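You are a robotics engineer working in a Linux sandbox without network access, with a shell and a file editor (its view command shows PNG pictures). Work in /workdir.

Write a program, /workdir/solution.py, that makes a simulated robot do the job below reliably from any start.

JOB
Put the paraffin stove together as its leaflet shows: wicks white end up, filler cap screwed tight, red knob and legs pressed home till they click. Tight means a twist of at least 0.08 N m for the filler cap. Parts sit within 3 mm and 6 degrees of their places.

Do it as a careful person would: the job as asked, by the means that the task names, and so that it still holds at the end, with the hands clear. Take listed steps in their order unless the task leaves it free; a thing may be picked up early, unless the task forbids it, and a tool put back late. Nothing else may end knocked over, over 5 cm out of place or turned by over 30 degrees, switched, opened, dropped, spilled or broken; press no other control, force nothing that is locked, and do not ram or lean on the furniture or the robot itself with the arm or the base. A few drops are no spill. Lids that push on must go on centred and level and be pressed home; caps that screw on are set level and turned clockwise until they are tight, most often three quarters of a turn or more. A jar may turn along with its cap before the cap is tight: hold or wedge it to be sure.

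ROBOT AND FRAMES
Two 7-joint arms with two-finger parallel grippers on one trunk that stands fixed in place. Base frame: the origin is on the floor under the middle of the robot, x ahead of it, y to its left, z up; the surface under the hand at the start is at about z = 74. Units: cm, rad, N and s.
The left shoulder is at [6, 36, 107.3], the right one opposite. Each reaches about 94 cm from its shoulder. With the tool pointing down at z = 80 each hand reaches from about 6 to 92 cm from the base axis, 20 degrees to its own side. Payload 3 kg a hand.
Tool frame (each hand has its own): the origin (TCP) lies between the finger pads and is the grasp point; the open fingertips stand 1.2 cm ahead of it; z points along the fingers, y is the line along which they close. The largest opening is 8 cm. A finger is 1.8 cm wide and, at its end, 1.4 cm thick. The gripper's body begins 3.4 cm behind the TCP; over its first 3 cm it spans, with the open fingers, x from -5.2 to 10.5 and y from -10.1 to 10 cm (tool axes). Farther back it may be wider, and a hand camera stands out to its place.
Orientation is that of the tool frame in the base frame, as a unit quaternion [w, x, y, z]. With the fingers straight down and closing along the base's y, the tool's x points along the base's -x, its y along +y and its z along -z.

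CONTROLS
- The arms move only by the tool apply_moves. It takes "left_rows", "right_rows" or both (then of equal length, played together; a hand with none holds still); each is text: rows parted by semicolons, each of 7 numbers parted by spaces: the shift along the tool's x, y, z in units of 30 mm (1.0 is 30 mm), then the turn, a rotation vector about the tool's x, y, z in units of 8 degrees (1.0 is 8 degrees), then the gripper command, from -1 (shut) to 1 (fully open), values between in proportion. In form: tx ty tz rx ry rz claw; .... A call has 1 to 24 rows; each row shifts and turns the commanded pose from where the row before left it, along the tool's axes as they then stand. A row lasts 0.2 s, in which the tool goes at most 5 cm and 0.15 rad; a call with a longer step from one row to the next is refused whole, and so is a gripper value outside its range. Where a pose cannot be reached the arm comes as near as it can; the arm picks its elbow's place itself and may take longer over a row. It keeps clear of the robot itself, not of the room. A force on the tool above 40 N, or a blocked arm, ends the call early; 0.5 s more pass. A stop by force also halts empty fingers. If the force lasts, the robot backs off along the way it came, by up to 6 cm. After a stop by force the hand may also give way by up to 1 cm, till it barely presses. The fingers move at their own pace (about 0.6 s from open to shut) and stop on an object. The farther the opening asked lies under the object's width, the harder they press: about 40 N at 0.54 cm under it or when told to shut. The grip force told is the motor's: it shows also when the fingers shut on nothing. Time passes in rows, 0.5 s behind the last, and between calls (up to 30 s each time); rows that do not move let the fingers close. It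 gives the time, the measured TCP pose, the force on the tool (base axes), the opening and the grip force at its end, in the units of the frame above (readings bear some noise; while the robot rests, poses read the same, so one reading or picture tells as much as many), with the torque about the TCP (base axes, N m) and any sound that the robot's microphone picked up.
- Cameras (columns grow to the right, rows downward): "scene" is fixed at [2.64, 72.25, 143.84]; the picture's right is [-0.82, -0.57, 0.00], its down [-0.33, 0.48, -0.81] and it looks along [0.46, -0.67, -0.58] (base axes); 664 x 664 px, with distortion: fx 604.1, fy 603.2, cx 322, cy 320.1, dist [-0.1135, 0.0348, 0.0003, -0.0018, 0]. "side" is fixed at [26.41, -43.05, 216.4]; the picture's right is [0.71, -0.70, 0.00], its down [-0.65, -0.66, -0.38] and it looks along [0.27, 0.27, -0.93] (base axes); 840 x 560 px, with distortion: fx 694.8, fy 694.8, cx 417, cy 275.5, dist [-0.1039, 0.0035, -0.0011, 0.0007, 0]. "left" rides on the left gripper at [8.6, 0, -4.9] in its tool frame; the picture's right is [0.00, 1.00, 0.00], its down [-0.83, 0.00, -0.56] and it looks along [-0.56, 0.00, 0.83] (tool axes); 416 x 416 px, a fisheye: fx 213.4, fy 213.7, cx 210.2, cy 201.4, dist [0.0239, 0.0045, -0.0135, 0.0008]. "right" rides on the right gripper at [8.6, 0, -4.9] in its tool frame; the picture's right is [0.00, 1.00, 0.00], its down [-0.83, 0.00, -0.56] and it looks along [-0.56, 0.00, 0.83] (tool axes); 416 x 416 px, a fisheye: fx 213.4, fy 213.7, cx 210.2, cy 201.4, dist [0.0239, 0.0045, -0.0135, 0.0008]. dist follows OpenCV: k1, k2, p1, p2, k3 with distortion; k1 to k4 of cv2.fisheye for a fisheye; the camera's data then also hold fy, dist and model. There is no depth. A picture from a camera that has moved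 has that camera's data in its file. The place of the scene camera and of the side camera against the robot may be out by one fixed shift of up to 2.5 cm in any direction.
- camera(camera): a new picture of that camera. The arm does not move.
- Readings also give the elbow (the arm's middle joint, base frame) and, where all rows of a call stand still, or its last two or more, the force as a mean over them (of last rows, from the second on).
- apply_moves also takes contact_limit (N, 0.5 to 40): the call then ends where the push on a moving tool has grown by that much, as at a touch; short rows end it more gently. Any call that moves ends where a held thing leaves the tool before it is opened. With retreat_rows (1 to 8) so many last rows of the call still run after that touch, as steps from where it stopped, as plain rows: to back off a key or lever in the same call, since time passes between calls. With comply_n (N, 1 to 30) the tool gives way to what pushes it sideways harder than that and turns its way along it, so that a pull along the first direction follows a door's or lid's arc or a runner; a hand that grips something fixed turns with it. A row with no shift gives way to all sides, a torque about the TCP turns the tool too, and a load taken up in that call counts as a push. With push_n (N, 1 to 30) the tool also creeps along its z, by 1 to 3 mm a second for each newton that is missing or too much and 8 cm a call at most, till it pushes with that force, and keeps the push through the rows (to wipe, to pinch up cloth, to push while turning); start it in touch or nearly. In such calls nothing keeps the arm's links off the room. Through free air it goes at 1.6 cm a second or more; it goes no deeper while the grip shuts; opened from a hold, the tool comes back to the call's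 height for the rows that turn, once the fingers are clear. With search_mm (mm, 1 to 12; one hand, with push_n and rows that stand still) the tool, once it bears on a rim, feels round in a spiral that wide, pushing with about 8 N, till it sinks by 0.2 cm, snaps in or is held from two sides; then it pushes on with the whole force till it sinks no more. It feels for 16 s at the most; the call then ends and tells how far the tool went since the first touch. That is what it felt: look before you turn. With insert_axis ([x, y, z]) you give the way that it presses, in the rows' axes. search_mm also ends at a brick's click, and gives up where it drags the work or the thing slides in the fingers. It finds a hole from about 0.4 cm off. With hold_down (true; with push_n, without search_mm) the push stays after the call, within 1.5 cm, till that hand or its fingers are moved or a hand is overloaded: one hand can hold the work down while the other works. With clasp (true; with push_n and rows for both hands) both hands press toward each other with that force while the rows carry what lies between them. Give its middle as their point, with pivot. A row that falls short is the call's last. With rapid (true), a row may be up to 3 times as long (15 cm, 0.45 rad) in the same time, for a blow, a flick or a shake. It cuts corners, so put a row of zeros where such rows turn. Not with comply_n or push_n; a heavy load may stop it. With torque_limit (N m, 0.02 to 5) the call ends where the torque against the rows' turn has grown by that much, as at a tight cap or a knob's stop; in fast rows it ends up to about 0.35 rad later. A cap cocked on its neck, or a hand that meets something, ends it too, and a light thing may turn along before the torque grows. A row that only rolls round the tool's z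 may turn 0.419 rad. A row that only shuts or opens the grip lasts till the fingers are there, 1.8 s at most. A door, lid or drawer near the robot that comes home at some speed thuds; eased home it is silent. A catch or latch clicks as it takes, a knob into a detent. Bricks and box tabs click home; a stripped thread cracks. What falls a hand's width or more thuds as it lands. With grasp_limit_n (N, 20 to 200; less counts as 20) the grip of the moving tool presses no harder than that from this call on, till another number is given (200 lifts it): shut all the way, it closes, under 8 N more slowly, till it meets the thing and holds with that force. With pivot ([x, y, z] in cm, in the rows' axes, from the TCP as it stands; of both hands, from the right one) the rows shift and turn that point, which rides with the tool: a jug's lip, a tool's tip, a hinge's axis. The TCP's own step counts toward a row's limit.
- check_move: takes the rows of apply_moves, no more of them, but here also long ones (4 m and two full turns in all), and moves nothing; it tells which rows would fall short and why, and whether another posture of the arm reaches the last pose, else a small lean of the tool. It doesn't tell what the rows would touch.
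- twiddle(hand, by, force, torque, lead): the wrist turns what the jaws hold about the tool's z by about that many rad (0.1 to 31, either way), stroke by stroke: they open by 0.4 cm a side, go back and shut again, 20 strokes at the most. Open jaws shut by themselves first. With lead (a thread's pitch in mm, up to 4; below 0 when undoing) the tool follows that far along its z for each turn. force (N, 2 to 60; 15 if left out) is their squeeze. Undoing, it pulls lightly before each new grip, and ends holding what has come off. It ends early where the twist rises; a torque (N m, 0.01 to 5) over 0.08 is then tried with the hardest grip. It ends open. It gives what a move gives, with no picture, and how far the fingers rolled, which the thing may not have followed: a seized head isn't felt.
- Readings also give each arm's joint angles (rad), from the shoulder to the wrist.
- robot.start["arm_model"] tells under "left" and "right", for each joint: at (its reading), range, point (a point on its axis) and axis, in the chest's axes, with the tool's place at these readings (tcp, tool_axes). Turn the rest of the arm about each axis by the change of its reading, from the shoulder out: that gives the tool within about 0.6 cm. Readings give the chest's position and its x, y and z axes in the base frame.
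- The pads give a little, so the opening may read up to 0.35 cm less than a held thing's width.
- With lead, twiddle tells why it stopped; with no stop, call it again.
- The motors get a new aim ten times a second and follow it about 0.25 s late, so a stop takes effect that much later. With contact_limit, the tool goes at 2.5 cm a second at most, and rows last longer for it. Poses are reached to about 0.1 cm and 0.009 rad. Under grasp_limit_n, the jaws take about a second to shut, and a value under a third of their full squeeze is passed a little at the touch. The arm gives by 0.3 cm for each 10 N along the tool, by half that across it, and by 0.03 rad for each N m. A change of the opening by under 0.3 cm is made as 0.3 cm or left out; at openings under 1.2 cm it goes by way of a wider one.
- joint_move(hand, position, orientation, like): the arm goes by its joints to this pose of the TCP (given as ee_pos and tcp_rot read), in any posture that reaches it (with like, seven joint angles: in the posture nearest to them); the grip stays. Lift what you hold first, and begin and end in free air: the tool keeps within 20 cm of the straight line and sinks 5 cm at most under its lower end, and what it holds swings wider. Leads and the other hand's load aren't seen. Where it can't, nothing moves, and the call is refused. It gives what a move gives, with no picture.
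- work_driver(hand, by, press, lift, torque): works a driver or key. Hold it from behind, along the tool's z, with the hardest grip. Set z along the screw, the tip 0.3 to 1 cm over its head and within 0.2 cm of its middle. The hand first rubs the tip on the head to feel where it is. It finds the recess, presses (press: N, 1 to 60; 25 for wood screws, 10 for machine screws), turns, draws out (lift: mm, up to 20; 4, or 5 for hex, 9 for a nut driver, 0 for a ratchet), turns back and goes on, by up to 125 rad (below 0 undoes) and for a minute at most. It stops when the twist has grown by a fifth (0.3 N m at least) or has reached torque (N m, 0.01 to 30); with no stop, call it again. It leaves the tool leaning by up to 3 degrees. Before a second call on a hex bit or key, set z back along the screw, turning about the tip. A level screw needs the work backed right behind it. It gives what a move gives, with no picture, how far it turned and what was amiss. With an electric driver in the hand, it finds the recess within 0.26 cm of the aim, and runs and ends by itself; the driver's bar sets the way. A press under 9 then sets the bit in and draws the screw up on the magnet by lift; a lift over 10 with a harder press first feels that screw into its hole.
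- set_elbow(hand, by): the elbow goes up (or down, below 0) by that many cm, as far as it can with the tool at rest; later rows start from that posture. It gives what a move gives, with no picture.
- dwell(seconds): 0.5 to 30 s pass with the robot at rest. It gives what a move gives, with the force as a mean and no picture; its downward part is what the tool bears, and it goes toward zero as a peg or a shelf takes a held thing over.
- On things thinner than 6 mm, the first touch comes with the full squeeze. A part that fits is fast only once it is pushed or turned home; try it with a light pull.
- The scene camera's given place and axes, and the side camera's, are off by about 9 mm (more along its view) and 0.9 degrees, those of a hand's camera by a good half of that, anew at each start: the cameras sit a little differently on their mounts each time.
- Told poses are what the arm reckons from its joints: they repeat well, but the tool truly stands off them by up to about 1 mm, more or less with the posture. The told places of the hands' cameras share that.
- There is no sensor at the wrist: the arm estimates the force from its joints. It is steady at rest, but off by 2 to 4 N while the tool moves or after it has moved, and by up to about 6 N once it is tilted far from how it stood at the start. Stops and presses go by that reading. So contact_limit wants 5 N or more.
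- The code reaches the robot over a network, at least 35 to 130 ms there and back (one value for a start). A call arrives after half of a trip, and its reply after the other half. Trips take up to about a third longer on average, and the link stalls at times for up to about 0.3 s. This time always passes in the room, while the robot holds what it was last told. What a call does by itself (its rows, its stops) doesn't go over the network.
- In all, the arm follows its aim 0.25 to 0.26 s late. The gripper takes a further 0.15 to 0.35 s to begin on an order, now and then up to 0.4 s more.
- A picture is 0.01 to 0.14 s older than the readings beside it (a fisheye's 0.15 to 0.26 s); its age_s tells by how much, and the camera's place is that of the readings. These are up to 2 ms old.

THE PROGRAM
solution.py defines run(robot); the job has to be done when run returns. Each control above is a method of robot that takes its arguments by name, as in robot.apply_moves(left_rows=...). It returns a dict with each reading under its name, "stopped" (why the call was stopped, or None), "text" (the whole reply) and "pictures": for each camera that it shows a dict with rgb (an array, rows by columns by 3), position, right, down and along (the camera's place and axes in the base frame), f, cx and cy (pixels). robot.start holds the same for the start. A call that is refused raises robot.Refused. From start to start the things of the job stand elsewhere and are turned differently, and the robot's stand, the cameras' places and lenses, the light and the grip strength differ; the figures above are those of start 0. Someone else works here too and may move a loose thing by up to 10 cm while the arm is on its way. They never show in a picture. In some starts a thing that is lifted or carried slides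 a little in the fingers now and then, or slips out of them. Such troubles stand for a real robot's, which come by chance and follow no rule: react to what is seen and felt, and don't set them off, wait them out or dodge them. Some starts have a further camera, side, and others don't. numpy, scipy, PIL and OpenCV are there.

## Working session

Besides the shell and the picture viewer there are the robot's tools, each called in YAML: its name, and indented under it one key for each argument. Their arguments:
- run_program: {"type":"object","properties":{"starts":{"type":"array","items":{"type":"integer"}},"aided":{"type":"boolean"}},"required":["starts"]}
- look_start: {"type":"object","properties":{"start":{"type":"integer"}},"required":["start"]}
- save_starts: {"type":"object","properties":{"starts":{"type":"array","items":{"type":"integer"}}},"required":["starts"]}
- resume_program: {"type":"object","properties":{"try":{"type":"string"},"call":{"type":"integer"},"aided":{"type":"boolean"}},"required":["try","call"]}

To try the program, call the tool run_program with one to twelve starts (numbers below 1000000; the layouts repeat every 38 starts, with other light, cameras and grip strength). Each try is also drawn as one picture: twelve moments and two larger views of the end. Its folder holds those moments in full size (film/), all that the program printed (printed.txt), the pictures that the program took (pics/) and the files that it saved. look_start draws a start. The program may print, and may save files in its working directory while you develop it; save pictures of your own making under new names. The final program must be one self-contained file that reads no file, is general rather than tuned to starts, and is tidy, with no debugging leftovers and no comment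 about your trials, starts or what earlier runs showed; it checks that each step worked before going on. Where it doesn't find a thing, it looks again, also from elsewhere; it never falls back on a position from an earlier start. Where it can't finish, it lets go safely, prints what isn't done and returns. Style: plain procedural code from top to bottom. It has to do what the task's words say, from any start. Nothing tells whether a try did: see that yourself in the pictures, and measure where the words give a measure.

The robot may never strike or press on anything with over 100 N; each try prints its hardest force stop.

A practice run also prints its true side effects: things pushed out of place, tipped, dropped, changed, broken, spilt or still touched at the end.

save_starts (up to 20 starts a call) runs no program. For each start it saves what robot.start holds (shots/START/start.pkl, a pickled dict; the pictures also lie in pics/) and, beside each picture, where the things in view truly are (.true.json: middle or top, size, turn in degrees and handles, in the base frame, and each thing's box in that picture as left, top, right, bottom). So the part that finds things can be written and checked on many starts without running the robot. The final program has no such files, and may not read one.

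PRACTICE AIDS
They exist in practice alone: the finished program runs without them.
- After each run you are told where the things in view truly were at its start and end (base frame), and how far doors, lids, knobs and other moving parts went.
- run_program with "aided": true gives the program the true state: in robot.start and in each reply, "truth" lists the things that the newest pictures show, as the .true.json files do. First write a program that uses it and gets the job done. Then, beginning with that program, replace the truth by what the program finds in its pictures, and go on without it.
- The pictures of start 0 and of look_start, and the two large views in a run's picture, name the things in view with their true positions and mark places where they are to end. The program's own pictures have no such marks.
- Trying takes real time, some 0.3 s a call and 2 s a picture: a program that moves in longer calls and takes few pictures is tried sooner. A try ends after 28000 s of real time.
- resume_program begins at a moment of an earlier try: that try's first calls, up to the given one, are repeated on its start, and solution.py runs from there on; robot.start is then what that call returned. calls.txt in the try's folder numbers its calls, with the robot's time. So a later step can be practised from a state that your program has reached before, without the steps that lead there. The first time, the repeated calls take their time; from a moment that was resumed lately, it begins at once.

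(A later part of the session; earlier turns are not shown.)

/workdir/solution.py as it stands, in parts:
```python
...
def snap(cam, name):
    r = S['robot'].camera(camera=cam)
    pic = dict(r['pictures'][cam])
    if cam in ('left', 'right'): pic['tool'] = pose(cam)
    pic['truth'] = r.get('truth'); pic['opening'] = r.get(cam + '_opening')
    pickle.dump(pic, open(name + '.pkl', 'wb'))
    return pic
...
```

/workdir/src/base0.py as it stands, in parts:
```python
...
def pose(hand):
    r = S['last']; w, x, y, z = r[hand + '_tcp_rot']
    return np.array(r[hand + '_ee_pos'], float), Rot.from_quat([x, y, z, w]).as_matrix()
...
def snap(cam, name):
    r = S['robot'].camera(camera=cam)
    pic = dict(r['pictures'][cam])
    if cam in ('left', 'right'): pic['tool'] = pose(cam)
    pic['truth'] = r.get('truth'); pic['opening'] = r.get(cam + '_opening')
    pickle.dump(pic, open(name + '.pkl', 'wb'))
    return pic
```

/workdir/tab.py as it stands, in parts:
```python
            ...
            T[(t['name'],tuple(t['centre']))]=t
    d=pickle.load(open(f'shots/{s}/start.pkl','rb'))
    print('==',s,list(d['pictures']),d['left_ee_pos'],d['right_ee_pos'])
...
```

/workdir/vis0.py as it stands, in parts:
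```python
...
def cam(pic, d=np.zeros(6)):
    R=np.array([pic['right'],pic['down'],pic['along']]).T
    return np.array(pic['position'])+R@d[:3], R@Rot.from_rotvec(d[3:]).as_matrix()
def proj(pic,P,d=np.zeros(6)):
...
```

View /workdir/pics/v.png

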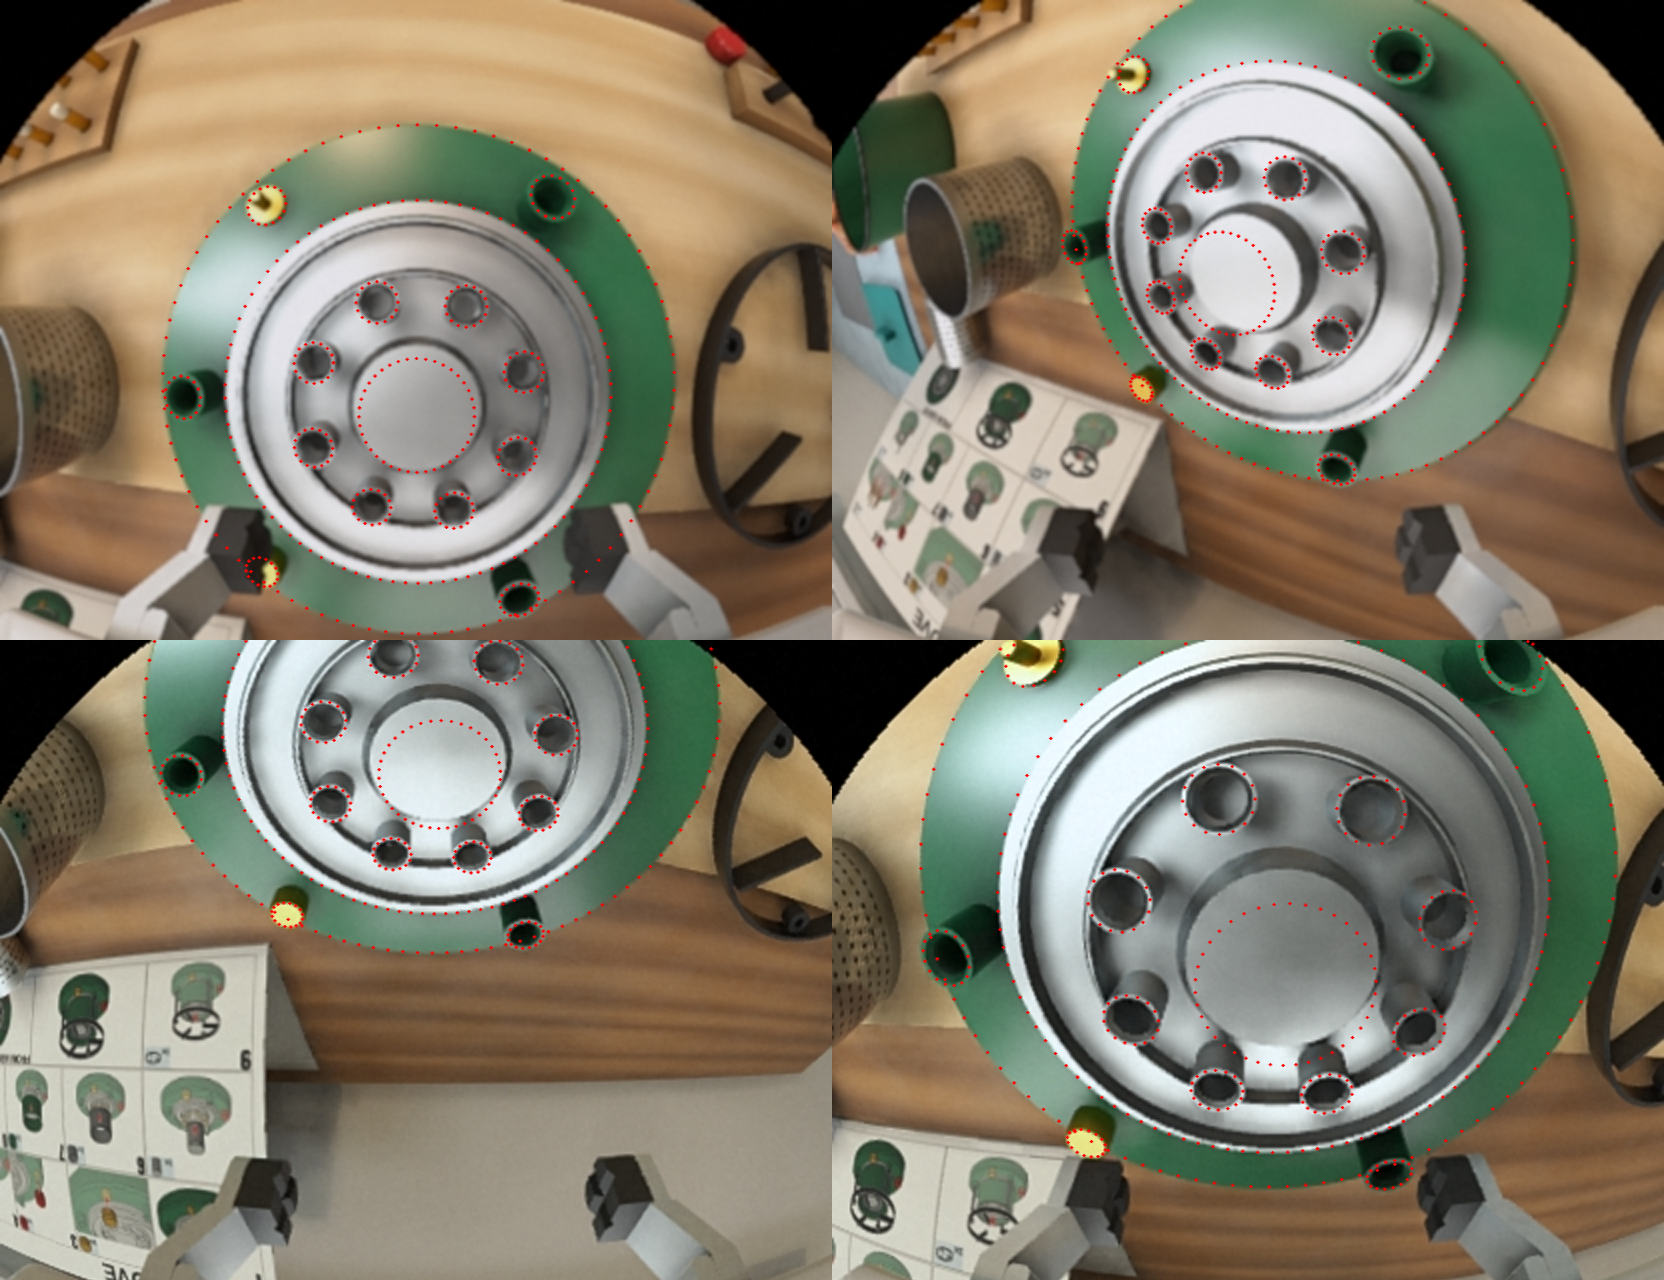

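```bash
cd /workdir
cat > src/a_head.py <<'E'
"""Puts the wick stove together in the order of its leaflet. Lengths are in cm, angles in rad."""
import math

import cv2
import numpy as np
from scipy.ndimage import map_coordinates
from scipy.spatial.transform import Rotation

UP = np.array([0.0, 0.0, 1.0])
DOWN = np.diag([-1.0, 1.0, -1.0])
SIDE = {'left': 1.0, 'right': -1.0}
OTHER = {'left': 'right', 'right': 'left'}
TABLE, BOARD = 74.0, 75.2

# Places on the tank: radius, bearing in degrees and height above its foot.
NECK = (10.2, -40.0, 6.4)
SPINDLE = (10.2, -140.0, 6.8)
TUBES = [(3.9, 22.5 + 45.0 * k, 7.8) for k in range(8)]
SOCKETS = [(9.2, 30.0 + 120.0 * k, 7.2) for k in range(3)]

state = {}


class Trouble(Exception):
    """A step went wrong and has to be begun again."""


# ---------------------------------------------------------------- geometry

def vec(*values):
    return np.array(values, float)


def norm(v):
    return float(np.linalg.norm(v))


def unit(v):
    return np.asarray(v, float) / (norm(v) + 1e-12)


def turn(w):
    return Rotation.from_rotvec(w).as_matrix()


def turn_of(R):
    return Rotation.from_matrix(R).as_rotvec()


def swing(a, b):
    """The shortest rotation that takes direction a to direction b."""
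    axis = np.cross(a, b)
    if norm(axis) < 1e-9:
        axis = np.cross(a, [0.6, 0.8, 0.0])
    return turn(unit(axis) * angle(a, b))


def angle(a, b):
    return math.acos(np.clip(unit(a) @ unit(b), -1.0, 1.0))


def wrap(a):
    return (a + math.pi) % (2 * math.pi) - math.pi


def flat(a):
    return vec(math.cos(a), math.sin(a), 0.0)


def bearing(v):
    return math.atan2(v[1], v[0])


def at_height(p, z):
    return vec(p[0], p[1], z)


def upright(yaw):
    """Fingers straight down, the camera looking along the given bearing."""
    return turn(UP * yaw) @ DOWN


def polar(place):
    return place[0] * flat(math.radians(place[1])) + UP * place[2]


def on_tank(place):
    p, R = state['tank']
    return p + R @ polar(place)


E
cat > src/b_motion.py <<'E'
# ---------------------------------------------------------------- moving

def call(name, **arguments):
    state['reading'] = getattr(state['robot'], name)(**arguments)
    return state['reading']


def read(hand, name):
    return np.array(state['reading'][hand + '_' + name], float)


def tool(hand):
    w, x, y, z = read(hand, 'tcp_rot')
    return read(hand, 'ee_pos'), Rotation.from_quat([x, y, z, w]).as_matrix()


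def yaw_and_lean(hand, R):
    """Splits an orientation into a yaw within the wrist's range and a lean from the vertical."""
    lean = swing(-UP, R[:, 2])
    middle = -0.85 * SIDE[hand]
    return middle + wrap(bearing(-(lean.T @ R)[:, 0]) - middle), turn_of(lean)


def rows_between(hand, start, end, step):
    (p0, R0), (p1, R1) = start, end
    (yaw0, lean0), (yaw1, lean1) = yaw_and_lean(hand, R0), yaw_and_lean(hand, R1)
    if abs(wrap(yaw1 - yaw0)) < 0.3:
        yaw1 = yaw0 + wrap(yaw1 - yaw0)
    swept = abs(yaw1 - yaw0) + norm(lean1 - lean0)
    count = max(1, math.ceil(max(norm(p1 - p0) / step, swept / 0.145)))
    rows, R = [], R0
    for k in range(1, count + 1):
        following = turn(lean0 + (lean1 - lean0) * k / count) @ upright(yaw0 + (yaw1 - yaw0) * k / count)
        rows.append(np.r_[R.T @ (p1 - p0) / count / 3.0, turn_of(R.T @ following) / math.radians(8)])
        R = following
    return rows


def as_text(hand, rows):
    claw = state['jaws'][hand] / 4.0 - 1.0
    return '; '.join(' '.join('%.5f' % v for v in [*row, claw]) for row in rows)


def play(hand, rows, **options):
    for k in range(0, len(rows), 24):
        reply = call('apply_moves', **{hand + '_rows': as_text(hand, rows[k:k + 24])}, **options)
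        if reply['stopped']:
            break
    return reply


def still(count):
    return [np.zeros(6)] * count


def move(hand, *poses, step=4.0, **options):
    """Goes through the poses in straight lines; returns why it was stopped, or None."""
    rows, last = [], tool(hand)
    for pose in poses:
        rows += rows_between(hand, last, pose, step)
        last = pose
    return play(hand, rows + still(1), **options)['stopped']


def settle(hand, p, R, within=0.04):
    """Moves to a pose and takes out what is left of the error."""
    for _ in range(4):
        now, turned = tool(hand)
        if norm(now - p) < within and norm(turn_of(turned.T @ R)) < 0.1 * within:
            return
        if move(hand, (p, R), step=2.0):
            raise Trouble('the %s hand was stopped' % hand)


def jaws(hand, width, wait=3):
    state['jaws'][hand] = float(np.clip(width, 0.0, 8.0))
    play(hand, still(wait))
    return float(read(hand, 'opening'))


E
cat > src/c_camera.py <<'E'
# ---------------------------------------------------------------- seeing

def make_shot(hand, picture):
    rgb = cv2.GaussianBlur(np.asarray(picture['rgb'], np.float32), (0, 0), 0.6)
    r, g, b = rgb[..., 0], rgb[..., 1], rgb[..., 2]
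    total = r + g + b + 30.0
    maps = {'light': total / 400.0, 'shade': np.log(total), 'green': 3 * (g - r) / total,
            'cool': 3 * (b - r) / total, 'yellow': 3 * (np.minimum(r, g) - b) / total,
            'red': 3 * (r - np.maximum(g, b)) / total, 'warm': (r - g) / 130.0}
    shot = {'hand': hand, 'rgb': rgb, 'maps': maps, 'tool': tool(hand), 'gap': float(read(hand, 'opening')),
            'eye': np.array(picture['position'], float),
            'axes': np.array([picture['right'], picture['down'], picture['along']], float).T,
            'focus': vec(picture['f'], picture['fy']), 'centre': vec(picture['cx'], picture['cy']),
            'lens': np.array(picture['dist'], float)}
    shot['clear'] = clear_view(shot)
    return shot


def look(hand):
    return make_shot(hand, state['robot'].camera(camera=hand)['pictures'][hand])


def camera(shot):
    """The camera's true place and axes: the told ones, corrected by how it sits on its mount."""
    mount = state['mount'][shot['hand']]
    return shot['eye'] + shot['axes'] @ mount[:3], shot['axes'] @ turn(mount[3:])


def lens_gain(shot, theta):
    k, t = shot['lens'], theta * theta
    return 1 + t * (k[0] + t * (k[1] + t * (k[2] + t * k[3])))


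def project(shot, points):
    eye, axes = camera(shot)
    q = (np.asarray(points) - eye) @ axes
    radius = np.hypot(q[..., 0], q[..., 1]) + 1e-9
    theta = np.minimum(np.arctan2(radius, q[..., 2]), 1.45)
    return q[..., :2] * (theta * lens_gain(shot, theta) / radius)[..., None] * shot['focus'] + shot['centre']


def sight(shot, pixels):
    """The directions in which the pixels look."""
    q = (np.asarray(pixels, float) - shot['centre']) / shot['focus']
    radius = np.linalg.norm(q, axis=-1) + 1e-9
    theta = radius
    for _ in range(6):
        theta = radius / lens_gain(shot, np.minimum(theta, 1.45))
    rays = np.concatenate([q * (np.sin(theta) / radius)[..., None], np.cos(theta)[..., None]], -1)
    return rays @ camera(shot)[1].T


def on_level(shot, pixels, z):
    eye, rays = camera(shot)[0], sight(shot, pixels)
    return eye + rays * ((z - eye[2]) / np.minimum(rays[..., 2], -0.05))[..., None]


def corners(xs, ys, zs):
    return np.array([[x, y, z] for x in xs for y in ys for z in zs], float)


def clear_view(shot):
    """The part of a picture that neither the lens's rim nor the hand itself covers."""
    height, width = shot['rgb'].shape[:2]
    mask = np.zeros((height, width), np.uint8)
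    cv2.circle(mask, tuple(int(v) for v in shot['centre']), int(1.09 * shot['focus'][0]), 1, -1)
    mask[:3], mask[:, :3], mask[:, -3:] = 0, 0, 0
    p, R = shot['tool']
    half = shot['gap'] / 2
    edge = project(shot, p + np.array([[3.0, y, -3.3] for y in np.linspace(-12, 12, 13)]) @ R.T)
    cv2.fillPoly(mask, [np.vstack([edge, [[width * 2, height], [-width, height]]]).astype(np.int32)], 0)
    for side in (-1, 1):
        tip = corners((-1, 1), (side * (half - 0.05), side * (half + 1.55)), (1.3, -1.0))
        root = corners((-1.1, 1.1), (side * (half + 0.4), side * (half + 3.0)), (-2.0, -3.6))
        for piece in (tip, np.vstack([tip[1::2], root])):
            cv2.fillConvexPoly(mask, cv2.convexHull(project(shot, p + piece @ R.T).astype(np.int32)), 0)
    return mask.astype(np.float32)


def sample(image, pixels):
    return map_coordinates(image, [pixels[..., 1], pixels[..., 0]], order=1, mode='constant')


def grid(middle, reach, cell):
    """Ground points round a middle, as rows along x and columns along y."""
    xs, ys = (middle[k] + np.arange(-reach[k], reach[k] + cell / 2, cell) for k in (0, 1))
    return np.stack([*np.meshgrid(xs, ys, indexing='ij'), np.zeros((len(xs), len(ys)))], -1)


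def from_above(shot, image, points):
    """An image of the shot laid over the given points, and where they are in view."""
    pixels = project(shot, points).astype(np.float32)
    return tuple(cv2.remap(layer, pixels, None, cv2.INTER_LINEAR) for layer in (image, shot['clear']))


def ramp(values, low, high):
    return np.clip((values - low) / (high - low), 0.0, 1.0).astype(np.float32)


def annulus(inner, outer, cell):
    steps = np.arange(-math.ceil(outer / cell), math.ceil(outer / cell) + 1) * cell
    radius = np.hypot(*np.meshgrid(steps, steps))
    kernel = ((radius >= inner) & (radius <= outer)).astype(np.float32)
    return kernel / kernel.sum()


def spread(image, kernel):
    return cv2.filter2D(np.asarray(image, np.float32), -1, kernel, borderType=cv2.BORDER_CONSTANT)


def peak(score):
    return np.unravel_index(np.argmax(score), score.shape)


# ---------------------------------------------------------------- fitting outlines to pictures
# An outline is a list of curves in a part's own frame: (map, kind, points, tangents, outward normals).
# The kind is +1 where the map is higher inside, -1 where it is lower, 0 for either, 'line' for a thin bright line.

def circle(middle, radius, count):
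    a = (np.arange(count) + 0.5) * 2 * math.pi / count
    normals = np.stack([np.cos(a), np.sin(a), 0 * a], 1)
    return middle + radius * normals, np.cross(UP, normals), normals


def only(curve, keep):
    return tuple(array[keep] for array in curve)


def facing(eye, curve):
    return ((eye - curve[0]) * curve[2]).sum(1) > 0


def behind(eye, points, foot, axis, radius, length):
    """Which points a cylinder hides from the eye."""
    start = eye - foot
    ways = points - eye
    h0, dh = start @ axis, ways @ axis + 1e-9
    a, b = start - h0 * axis, ways - np.outer(dh, axis)
    ends = np.sort(np.stack([-h0 / dh, (length - h0) / dh]), 0)
    low, high = np.maximum(ends[0], 0.0), np.minimum(ends[1], 0.985)
    t = np.clip(-(b @ a) / ((b * b).sum(1) + 1e-9), low, np.maximum(low, high))
    return (low < high) & (np.linalg.norm(a + t[:, None] * b, axis=1) < radius)


def edges(shot, outline, pose, reach, screens):
    """Looks across the outline for edges: the points, the pixels they move per cm, the gaps and their weights."""
    p, R = pose
    eye = camera(shot)[0]
    steps = np.arange(-reach - 2, reach + 2.01, 0.5)
    found = []
    for name, kind, points, tangents, normals in outline((eye - p) @ R):
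        points = p + points @ R.T
        pixels = project(shot, points)
        keep = sample(shot['clear'], pixels) > 0.99
        for screen in screens:
            keep &= ~behind(eye, points, *screen)
        if not keep.any():
            continue
        points, pixels, tangents, normals = points[keep], pixels[keep], tangents[keep] @ R.T, normals[keep] @ R.T
        rates = (project(shot, points[:, None] + 0.01 * np.eye(3)) - pixels[:, None]) / 0.01
        along = np.einsum('ni,nij->nj', tangents, rates)
        across = np.stack([along[:, 1], -along[:, 0]], 1) / (np.linalg.norm(along, axis=1)[:, None] + 1e-9)
        across *= np.where(np.einsum('ni,nij,nj->n', normals, rates, across) < 0, -1.0, 1.0)[:, None]
        line = pixels[:, None] + steps[:, None] * across[:, None]
        v = sample(shot['maps'][name], line)
        if kind == 'line':
            response = 2 * (v[:, 4:-4] - 0.5 * (v[:, :-8] + v[:, 8:]))
        else:
            response = v[:, 2:-6] - v[:, 6:-2]
            response = response * kind if kind else np.abs(response)
        response = response * (sample(shot['clear'], line[:, 4:-4]) > 0.99)
        offsets = steps[4:-4]
        best = np.clip((response * np.exp(-0.7 * (offsets / reach) ** 2)).argmax(1), 1, len(offsets) - 2)
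        a, b, c = (response[np.arange(len(best)), best + k] for k in (-1, 0, 1))
        gaps = offsets[best] + 0.25 * np.clip((c - a) / np.maximum(2 * b - a - c, 1e-6), -2, 2)
        weights = ramp(b, 0.02, 0.12) * (b > np.maximum(a, c) - 0.1 * b)
        found.append((points, np.einsum('nij,nj->ni', rates, across), gaps, weights))
    if not found:
        return np.zeros((0, 3)), np.zeros((0, 3)), np.zeros(0), np.zeros(0)
    return tuple(np.concatenate(column) for column in zip(*found))


def fit(shots, outline, pose, slack, reaches=(8, 5, 3, 2, 2), screens=(), mounts=False):
    """Moves a pose until its outline lies on the pictures' edges; returns it and the share of edges that agree.

    slack tells how far the pose may be off, in shift and turn. With mounts the cameras' seats are fitted too.
    """
    p, R = pose
    moved = np.zeros(6)
    slack = np.r_[slack, ([0.7] * 3 + [0.012] * 3) * 2] if mounts else np.array(slack, float)
    for reach in reaches:
        blocks = []
        for shot in shots:
            points, rates, gaps, weights = edges(shot, outline, (p, R), reach, screens)
            J = np.zeros((len(gaps), len(slack)))
            J[:, :6] = np.hstack([rates, np.cross(points - p, rates)])
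            if mounts:
                eye, axes = camera(shot)
                k = 6 if shot['hand'] == 'left' else 12
                J[:, k:k + 6] = -np.hstack([rates @ axes, np.cross(points - eye, rates) @ axes])
            blocks.append((J, gaps, weights))
        J, gaps, weights = (np.concatenate(column) for column in zip(*blocks))
        if len(gaps) < 8:
            return (p, R), 0.0
        so_far = np.r_[moved, state['mount']['left'], state['mount']['right']][:len(slack)]
        change = np.zeros(len(slack))
        for scale in (reach, reach / 2, reach / 3, reach / 4, reach / 4):
            w = weights / (1 + ((gaps - J @ change) / scale) ** 2) ** 2 / max(1.0, reach / 2)
            change = np.linalg.solve(J.T @ (J * w[:, None]) + np.diag(slack ** -2.0),
                                     J.T @ (w * gaps) - so_far / slack ** 2)
        p, R, moved = p + change[:3], turn(change[3:6]) @ R, moved + change[:6]
        if mounts:
            state['mount']['left'] = so_far[6:12] + change[6:12]
            state['mount']['right'] = so_far[12:] + change[12:]
    return (p, R), float(np.mean(weights * (np.abs(gaps - J @ change) < 0.9)))


E
cat > src/d_tank.py <<'E'
# ---------------------------------------------------------------- the tank

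def tank_outline(eye):
    done = state['done']
    shoulder = circle(UP * 4.93, 11.68, 80)
    curves = [('green', 1, *only(shoulder, ~facing(eye, shoulder))), ('green', -1, *circle(UP * 6.3, 7.69, 70))]
    foot = circle(UP * 0.1, 11.95, 80)
    curves.append(('green', 1, *only(foot, facing(eye, circle(UP * 0.1, 14.0, 80)))))
    for k, tube in enumerate(TUBES):
        if ('wick', k) not in done and 'outer sleeve' not in done:
            curves.append(('light', 'line', *circle(polar(tube), 0.70, 12)))
    for k, socket in enumerate(SOCKETS):
        if ('leg', k) not in done:
            curves.append(('shade', 'line', *circle(polar(socket), 0.845, 20)))
    if 'filler cap' not in done:
        curves.append(('light', 1, *circle(polar(NECK), 0.76, 16)))
    if 'red knob' not in done:
        curves.append(('warm', 1, *circle(polar(SPINDLE) - UP * 1.4, 0.85, 16)))
    return curves


def tank_middle(shots):
    """Where a green ring round a grey or covered middle shows best, and how well."""
    cell = 0.4
    points = grid((62, 0), (42, 56), cell) + UP * (BOARD + 5.3)
    ring, core = annulus(8.3, 11.2, cell), annulus(0.0, 7.0, cell)
    total, views = 0.0, 0.0
    for shot in shots:
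        green, seen = from_above(shot, ramp(shot['maps']['green'], 0.0, 0.2), points)
        wood = from_above(shot, ramp(-shot['maps']['cool'], 0.2, 0.35), points)[0]
        total = total + spread(green * seen, ring) - spread((0.5 * green + wood) * seen, core)
        views = views + spread(seen, ring)
    score = total / np.maximum(views, 0.8)
    return points[peak(score)], float(score.max())


def tank_yaw(shots, middle):
    """The yaw that puts the neck and the spindle on the spots that are not green."""
    degrees = np.arange(360)
    ring = np.stack([np.cos(np.radians(degrees)), np.sin(np.radians(degrees)), 0.0 * degrees], 1)
    profile = np.zeros(360)
    for shot in shots:
        for radius in (9.8, 10.2, 10.6):
            pixels = project(shot, at_height(middle, BOARD + 5.7) + radius * ring)
            profile += sample(ramp(shot['maps']['green'], 0.05, -0.05) * shot['clear']
                              * ramp(-shot['maps']['cool'], 0.15, 0.4), pixels)
    profile = sum(np.roll(profile, k) for k in range(-4, 5))
    score = np.sqrt(np.roll(profile, -int(NECK[1]))) + np.sqrt(np.roll(profile, -int(SPINDLE[1])))
    return math.radians(np.argmax(score))


def view_pose(target, yaw, ahead, above, lean=(0.0, 0.0)):
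    """A pose from which the target lies so far towards the camera's side of the fingers and so far beyond them."""
    R = upright(yaw) @ turn([*lean, 0.0])
    return target - R[:, 0] * ahead - R[:, 2] * above, R


E
cat > src/e3.py <<'E'
import pickle, time
np.set_printoptions(precision=3, suppress=True, linewidth=160)
def keep(shot, name):
    s = {k: v for k, v in shot.items() if k not in ('maps', 'clear', 'rgb')}
    s['raw'] = state['raw']; s['mount'] = dict(state['mount']); s['tank'] = state.get('tank'); s['truth'] = state.get('truth'); s['done'] = set(state['done'])
    pickle.dump(s, open(name + '.pkl', 'wb')); return shot
def look(hand):
    r = state['robot'].camera(camera=hand); state['raw'] = np.array(r['pictures'][hand]['rgb']); state['truth'] = r.get('truth')
    return make_shot(hand, r['pictures'][hand])
def run(robot):
    state.update(robot=robot, reading=robot.start, jaws={'left': 8.0, 'right': 8.0}, done=set(), mount={h: np.zeros(6) for h in SIDE})
    shots = [make_shot(h, robot.start['pictures'][h]) for h in SIDE]
    c, score = tank_middle(shots)
    c = at_height(c, BOARD + 7)
    cal = []
    for hand in ('left', 'right'):
        o = OTHER[hand]; s = SIDE[hand]
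        move(o, (vec(c[0] - 8, c[1] - 38 * s, 105), DOWN))
        keep(look(o), 'sv_%s0' % o)
        for k, (yaw, ahead, above, lean) in enumerate([(0, 6, 13, (0, 0)), (-1.2 * s, 5, 8, (0, 0)), (0, 0, 8, (0, 0.4)), (1.0 * s, 5, 8, (0, 0)), (0, 3, 6, (0, 0))]):
            move(hand, view_pose(c, yaw, ahead, above, lean))
            cal.append(keep(look(hand), 'cal_%s%d' % (hand, k)))
        move(hand, (at_height(c, 100), DOWN))
        for k, (dx, dy, z) in enumerate([(14, 16, 101), (14, 38, 101), (-8, 20, 99)]):
            move(hand, (vec(min(c[0] + dx, 80), c[1] + dy * s, z), DOWN))
            keep(look(hand), 'sv_%s%d' % (hand, k + 1))
    t = time.time()
    c, sc = tank_middle(cal[:1]); yaw = tank_yaw(cal[:1], c)
    pose, q = fit(cal, tank_outline, (at_height(c, BOARD), turn(UP * yaw)), [2, 2, 0.03, 0.001, 0.001, 0.1], (16, 12, 8, 6, 4, 3, 2, 2, 2), mounts=True)
    print(round(score, 2), pose[0], round(math.degrees(bearing(pose[1][:, 0])), 2), round(q, 2), state['mount'], round(time.time() - t, 1))
E
cat src/a_head.py src/b_motion.py src/c_camera.py src/d_tank.py src/e3.py > solution.py
```

```text
(no output)
```

run_program:
  starts: [0,13,14,23]
  aided: true

```text
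start 0: the program ran to its end; ended at 47 s after 38 calls; force stops 0; side effects: none; picture: runs/006_start0/film.png
truly, at the start (base frame, cm): stove tank middle [68.9, 7.3, 79.1], turned -3.0 degrees; wick middle [46.1, -14.4, 77.5], turned -93.0 degrees; wick middle [45.9, -18.4, 77.5], turned -93.0 degrees; wick middle [45.7, -22.4, 77.5], turned -93.0 degrees; wick middle [45.5, -26.4, 77.5], turned -93.0 degrees; wick middle [51.1, -14.6, 77.5], turned -93.0 degrees; wick middle [50.9, -18.6, 77.5], turned -93.0 degrees; wick middle [50.7, -22.6, 77.5], turned -93.0 degrees; heat shield middle [60.5, -33.1, 80.0], turned -178.0 degrees; wick middle [50.5, -26.6, 77.5], turned -93.0 degrees; inner flame sleeve middle [79.2, -31.7, 76.8], turned -96.0 degrees; outer flame sleeve middle [68.5, -16.5, 79.3], turned -93.0 degrees; pan support middle [69.6, 34.3, 76.6], turned -21.0 degrees; stove leg middle [48.9, 36.5, 81.5], turned -93.0 degrees; stove leg middle [48.7, 31.0, 81.5], turned -93.0 degrees; filler cap middle [43.4, 36.3, 75.6], turned 132.0 degrees
truly, at the end (base frame, cm): stove tank middle [68.9, 7.3, 79.1], turned -3.0 degrees; wick middle [46.1, -14.4, 77.5], turned -93.0 degrees; wick middle [45.9, -18.4, 77.5], turned -93.0 degrees; wick middle [45.7, -22.4, 77.5], turned -93.0 degrees; wick middle [45.5, -26.4, 77.5], turned -93.0 degrees; wick middle [51.1, -14.6, 77.5], turned -93.0 degrees; wick middle [50.9, -18.6, 77.5], turned -93.0 degrees; wick middle [50.7, -22.6, 77.5], turned -93.0 degrees; heat shield middle [60.5, -33.1, 80.0], turned -178.0 degrees; wick middle [50.5, -26.6, 77.5], turned -93.0 degrees; inner flame sleeve middle [79.2, -31.7, 76.8], turned -96.0 degrees; outer flame sleeve middle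 [68.5, -16.5, 79.3], turned -93.0 degrees; pan support middle [69.6, 34.3, 76.6], turned -21.0 degrees; stove leg middle [48.9, 36.5, 81.5], turned -93.0 degrees; stove leg middle [48.7, 31.0, 81.5], turned -93.0 degrees; filler cap middle [43.4, 36.3, 75.6], turned 132.0 degrees
0.83 [68.877  7.321 75.195] -2.54 0.75 {'left': array([ 0.071,  0.518, -0.813,  0.   ,  0.004,  0.005]), 'right': array([-0.596,  0.119, -0.881, -0.008, -0.002,  0.002])} 0.5

start 13: the program ran to its end; ended at 48 s after 38 calls; force stops 0; side effects: none; picture: runs/006_start13/film.png
truly, at the start (base frame, cm): stove tank middle [44.9, 10.4, 79.1], turned -90.0 degrees; wick middle [35.8, -7.1, 77.5], turned -90.0 degrees; wick middle [35.8, -11.1, 77.5], turned -90.0 degrees; wick middle [35.8, -15.1, 77.5], turned -90.0 degrees; wick middle [35.7, -19.1, 77.5], turned -90.0 degrees; wick middle [40.8, -7.1, 77.5], turned -90.0 degrees; wick middle [40.8, -11.1, 77.5], turned -90.0 degrees; wick middle [40.8, -15.1, 77.5], turned -90.0 degrees; heat shield middle [61.8, -32.3, 79.5], turned -48.0 degrees; wick middle [40.7, -19.1, 77.5], turned -90.0 degrees; inner flame sleeve middle [40.5, -25.1, 79.5], turned 162.0 degrees; outer flame sleeve middle [50.3, -11.5, 79.3], turned 23.0 degrees; pan support middle [60.1, 46.3, 76.5], turned 106.0 degrees; stove leg middle [36.6, 43.9, 81.5], turned -90.0 degrees; stove leg middle [36.5, 38.4, 81.5], turned -90.0 degrees; filler cap middle [35.6, 27.0, 76.1], turned -120.0 degrees
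truly, at the end (base frame, cm): stove tank middle [44.9, 10.4, 79.1], turned -90.0 degrees; wick middle [35.8, -7.1, 77.5], turned -90.0 degrees; wick middle [35.8, -11.1, 77.5], turned -90.0 degrees; wick middle [35.8, -15.1, 77.5], turned -90.0 degrees; wick middle [35.7, -19.1, 77.5], turned -90.0 degrees; wick middle [40.8, -7.1, 77.5], turned -90.0 degrees; wick middle [40.8, -11.1, 77.5], turned -90.0 degrees; wick middle [40.8, -15.1, 77.5], turned -90.0 degrees; heat shield middle [61.8, -32.3, 79.5], turned -48.0 degrees; wick middle [40.7, -19.1, 77.5], turned -90.0 degrees; inner flame sleeve middle [40.5, -25.1, 79.5], turned 162.0 degrees; outer flame sleeve middle [50.3, -11.5, 79.3], turned 23.0 degrees; pan support middle [60.1, 46.3, 76.5], turned 106.0 degrees; stove leg middle [36.6, 43.9, 81.5], turned -90.0 degrees; stove leg middle [36.5, 38.4, 81.5], turned -90.0 degrees; filler cap middle [35.6, 27.0, 76.1], turned -120.0 degrees
0.79 [44.909 10.379 75.198] -90.29 0.79 {'left': array([-0.475,  0.235, -1.268,  0.005, -0.006,  0.002]), 'right': array([ 0.127, -0.123, -0.501,  0.004,  0.004, -0.003])} 0.7

start 14: the program ran to its end; ended at 50 s after 38 calls; force stops 0; side effects: none; picture: runs/006_start14/film.png
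truly, at the start (base frame, cm): stove tank middle [61.0, 3.2, 79.1], turned -90.0 degrees; wick middle [52.2, -14.4, 77.5], turned -90.0 degrees; wick middle [52.2, -18.4, 77.5], turned -90.0 degrees; wick middle [52.2, -22.4, 77.5], turned -90.0 degrees; wick middle [52.3, -26.4, 77.5], turned -90.0 degrees; wick middle [57.2, -14.4, 77.5], turned -90.0 degrees; wick middle [57.2, -18.4, 77.5], turned -90.0 degrees; wick middle [57.2, -22.4, 77.5], turned -90.0 degrees; heat shield middle [77.4, -32.5, 80.0], turned -114.0 degrees; wick middle [57.3, -26.4, 77.5], turned -90.0 degrees; inner flame sleeve middle [58.7, -36.5, 79.5], turned -172.0 degrees; outer flame sleeve middle [74.7, -15.2, 79.3], turned -90.0 degrees; pan support middle [68.8, 29.4, 76.6], turned -13.0 degrees; stove leg middle [52.3, 36.6, 81.5], turned -90.0 degrees; stove leg middle [52.3, 31.1, 81.5], turned -90.0 degrees; filler cap middle [62.5, 47.7, 75.5], turned -1.0 degrees
truly, at the end (base frame, cm): stove tank middle [61.0, 3.2, 79.1], turned -90.0 degrees; wick middle [52.2, -14.4, 77.5], turned -90.0 degrees; wick middle [52.2, -18.4, 77.5], turned -90.0 degrees; wick middle [52.2, -22.4, 77.5], turned -90.0 degrees; wick middle [52.3, -26.4, 77.5], turned -90.0 degrees; wick middle [57.2, -14.4, 77.5], turned -90.0 degrees; wick middle [57.2, -18.4, 77.5], turned -90.0 degrees; wick middle [57.2, -22.4, 77.5], turned -90.0 degrees; heat shield middle [77.4, -32.5, 80.0], turned -114.0 degrees; wick middle [57.3, -26.4, 77.5], turned -90.0 degrees; inner flame sleeve middle [58.7, -36.5, 79.5], turned -172.0 degrees; outer flame sleeve middle [74.7, -15.2, 79.3], turned -90.0 degrees; pan support middle [68.8, 29.4, 76.6], turned -13.0 degrees; stove leg middle [52.3, 36.6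, 81.5], turned -90.0 degrees; stove leg middle [52.3, 31.1, 81.5], turned -90.0 degrees; filler cap middle [62.5, 47.7, 75.5], turned -1.0 degrees
0.85 [60.96   3.112 75.168] -89.73 0.72 {'left': array([-0.502,  0.615,  0.901,  0.002, -0.004,  0.002]), 'right': array([-0.225,  0.075,  0.007,  0.007,  0.002, -0.001])} 0.8

start 23: the program ran to its end; ended at 51 s after 38 calls; force stops 0; side effects: none; picture: runs/006_start23/film.png
truly, at the start (base frame, cm): stove tank middle [67.7, -1.8, 79.1], turned 84.0 degrees; wick middle [55.7, -22.3, 77.5], turned -87.0 degrees; wick middle [55.9, -26.3, 77.5], turned -87.0 degrees; wick middle [56.2, -30.3, 77.5], turned -87.0 degrees; wick middle [56.4, -34.3, 77.5], turned -87.0 degrees; wick middle [60.7, -22.0, 77.5], turned -87.0 degrees; wick middle [60.9, -26.0, 77.5], turned -87.0 degrees; wick middle [61.1, -30.0, 77.5], turned -87.0 degrees; heat shield middle [78.9, -45.4, 80.0], turned -175.0 degrees; wick middle [61.4, -34.0, 77.5], turned -87.0 degrees; inner flame sleeve middle [63.6, -53.8, 76.8], turned -174.0 degrees; outer flame sleeve middle [71.5, -27.1, 79.3], turned 18.0 degrees; pan support middle [71.9, 34.9, 76.6], turned -150.0 degrees; stove leg middle [53.2, 28.6, 81.5], turned -87.0 degrees; stove leg middle [53.5, 23.2, 81.5], turned -87.0 degrees; filler cap middle [70.7, 16.9, 76.1], turned -40.0 degrees
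truly, at the end (base frame, cm): stove tank middle [67.7, -1.8, 79.1], turned 84.0 degrees; wick middle [55.7, -22.3, 77.5], turned -87.0 degrees; wick middle [55.9, -26.3, 77.5], turned -87.0 degrees; wick middle [56.2, -30.3, 77.5], turned -87.0 degrees; wick middle [56.4, -34.3, 77.5], turned -87.0 degrees; wick middle [60.7, -22.0, 77.5], turned -87.0 degrees; wick middle [60.9, -26.0, 77.5], turned -87.0 degrees; wick middle [61.1, -30.0, 77.5], turned -87.0 degrees; heat shield middle [78.9, -45.4, 80.0], turned -175.0 degrees; wick middle [61.4, -34.0, 77.5], turned -87.0 degrees; inner flame sleeve middle [63.6, -53.8, 76.8], turned -174.0 degrees; outer flame sleeve middle [71.5, -27.1, 79.3], turned 18.0 degrees; pan support middle [71.9, 34.9, 76.6], turned -150.0 degrees; stove leg middle [53.2, 28.6, 81.5], turned -87.0 degrees; stove leg middle [53.5, 23.2, 81.5], turned -87.0 degrees; filler cap middle [70.7, 16.9, 76.1], turned -40.0 degrees
0.85 [67.735 -1.743 75.177] 83.68 0.78 {'left': array([ 0.149,  0.145, -0.162,  0.   , -0.002,  0.001]), 'right': array([-0.342,  0.362,  0.629, -0.006,  0.01 ,  0.007])} 0.8
```

```bash
cd /workdir
cat > dev.py <<'E'
import pickle, glob, json, sys, time
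for _f in sorted(glob.glob('/workdir/src/[a-z]_*.py')): exec(compile(open(_f).read(), _f, 'exec'))
np.set_printoptions(precision=3, suppress=True, linewidth=160)
state.update(done=set(), mount={h: np.zeros(6) for h in SIDE})
def load(f, setstate=False):
    s = pickle.load(open(f, 'rb'))
    h = s['hand']; q = Rotation.from_matrix(s['tool'][1]).as_quat()
    state['reading'] = {h + '_tcp_rot': [q[3], *q[:3]], h + '_ee_pos': s['tool'][0], h + '_opening': s['gap']}
    pic = dict(rgb=s['raw'], position=s['eye'], right=s['axes'][:, 0], down=s['axes'][:, 1], along=s['axes'][:, 2], f=s['focus'][0], fy=s['focus'][1], cx=s['centre'][0], cy=s['centre'][1], dist=s['lens'])
    if setstate:
        state['mount'] = dict(s['mount']); state['done'] = set(s['done'])
        if s['tank'] is not None: state['tank'] = s['tank']
    o = make_shot(h, pic); o['raw'] = s['raw']; o['truth'] = s.get('truth'); o['name'] = f.split('/')[-1][:-4]; o['extra'] = s.get('extra'); return o
def calib(d):
    state['mount'] = {h: np.zeros(6) for h in SIDE}; state['done'] = set()
    cal = [load(f'{d}/cal_{h}{k}.pkl') for h in SIDE for k in range(5)]
    c, sc = tank_middle(cal[:1]); yaw = tank_yaw(cal[:1], c)
    state['tank'], q = fit(cal, tank_outline, (at_height(c, BOARD), turn(UP * yaw)), [2, 2, 0.03, 0.001, 0.001, 0.1], (16, 12, 8, 6, 4, 3, 2, 2, 2), mounts=True)
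    return cal
def truth(s):
    T = {}
    for f in sorted(glob.glob(f'/workdir/shots/{s % 38}/pics/*.true.json')):
        for t in json.load(open(f))['things']: T[(t['name'], tuple(t['centre']))] = t
    return list(T.values())
def draw(shot, items=(), sc=2, at=None, half=60):
    im = cv2.resize(np.ascontiguousarray(shot['raw'][:, :, ::-1]), None, fx=sc, fy=sc, interpolation=cv2.INTER_CUBIC)
    for outline, (p, R) in items:
        for c in outline((camera(shot)[0] - p) @ R):
            for u in project(shot, p + c[2] @ R.T): cv2.circle(im, tuple((((u + 0.5) * sc - 0.5) * 16).astype(int)), 12, (255, 0, 255), -1, cv2.LINE_AA, 4)
    if at is not None:
        u = project(shot, at) * sc; im = cv2.getRectSubPix(im, (int(2 * half * sc), int(2 * half * sc)), (float(u[0]), float(u[1])))
    cv2.putText(im, shot['name'], (4, 14), 0, 0.45, (0, 255, 255), 1)
    return im
def show(ims, cols, out='/workdir/pics/v.png'):
    h = max(i.shape[0] for i in ims); w = max(i.shape[1] for i in ims)
    ims = [cv2.copyMakeBorder(i, 0, h - i.shape[0], 0, w - i.shape[1], 0) for i in ims]
    while len(ims) % cols: ims.append(np.zeros_like(ims[0]))
    cv2.imwrite(out, np.vstack([np.hstack(ims[i:i + cols]) for i in range(0, len(ims), cols)]))
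E
python3 -c "
from dev import *
ims=[]
for s in (0,13,14,23):
    for n in ('left0','left2','right0','right2'): ims.append(draw(load(f'runs/006_start{s}/sv_{n}.pkl'),sc=1)[:330])
show(ims,4)"
```

```text
(no output)
```

View /workdir/pics/v.png

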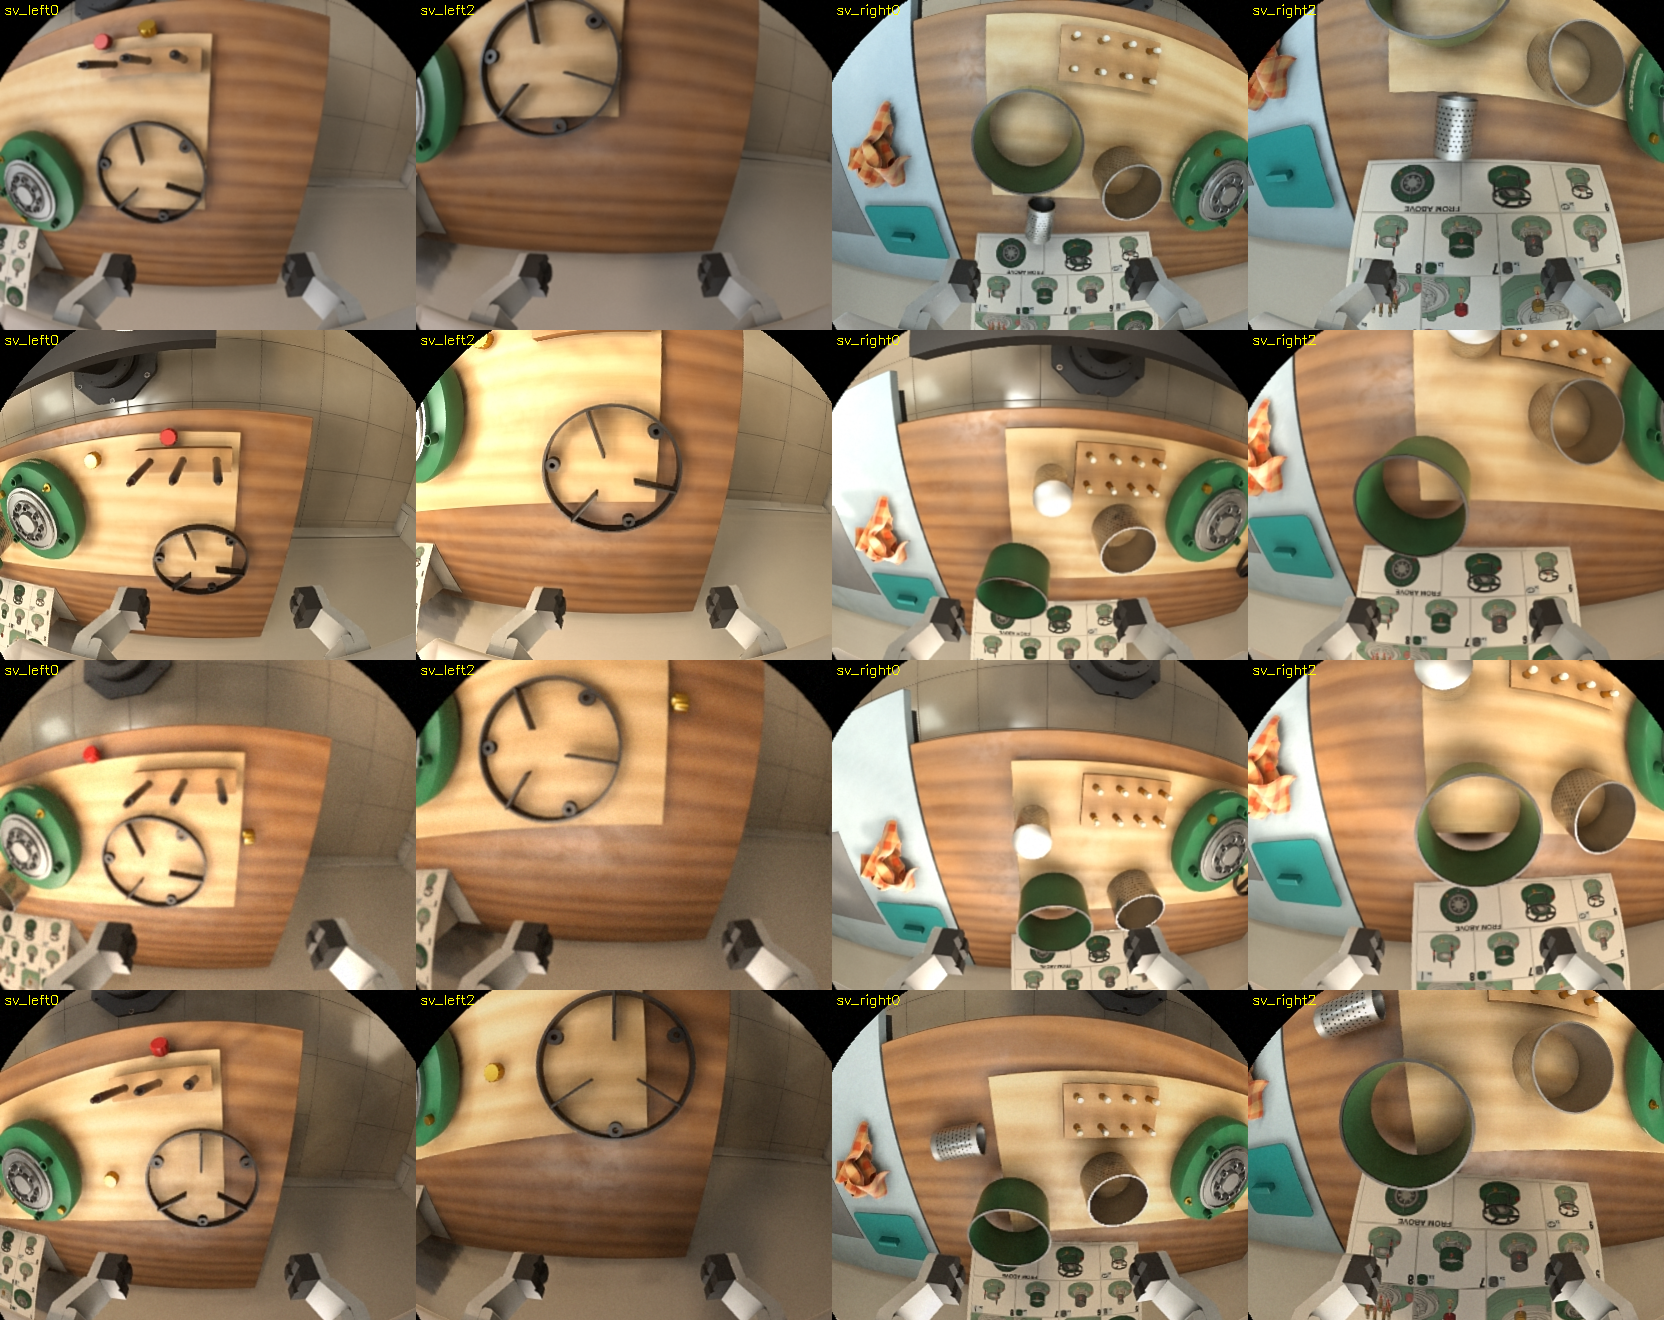

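```bash
cd /workdir; cat > knobs.py <<'E'
from dev import *
ims=[]
for s in range(38):
    d=pickle.load(open(f'shots/{s}/start.pkl','rb')); state['reading']=d
    sh=make_shot('left',d['pictures']['left']); sh['raw']=d['pictures']['left']['rgb']; sh['name']=str(s)
    T=truth(s); tank=[t for t in T if t['name']=='stove tank'][0]['centre']; leg=sorted([t['centre'] for t in T if t['name']=='stove leg'],key=lambda c:c[1])
    pts=grid((tank[0]-5,tank[1]+25),(28,28),0.3)+UP*76.5
    m,seen=from_above(sh,sh['maps']['red'],pts); m=spread(m*seen,annulus(0,1.2,0.3)); p=pts[peak(m)]
    if m.max()<0.6:
        sc=cv2.resize(d['pictures']['scene']['rgb'][:,:,::-1].copy(),(180,180),interpolation=cv2.INTER_AREA); cv2.putText(sc,str(s),(4,14),0,.5,(0,255,255)); ims.append(sc); continue
    im=draw(sh,sc=3,at=p,half=30); cv2.putText(im,'%.0f %.0f | %.1f %.1f'%(p[0],p[1],p[0]-leg[0][0],p[1]-leg[0][1]),(2,175),0,0.4,(0,0,0)); ims.append(im)
show(ims,8)
E
python3 knobs.py
```

```text
(no output)
```

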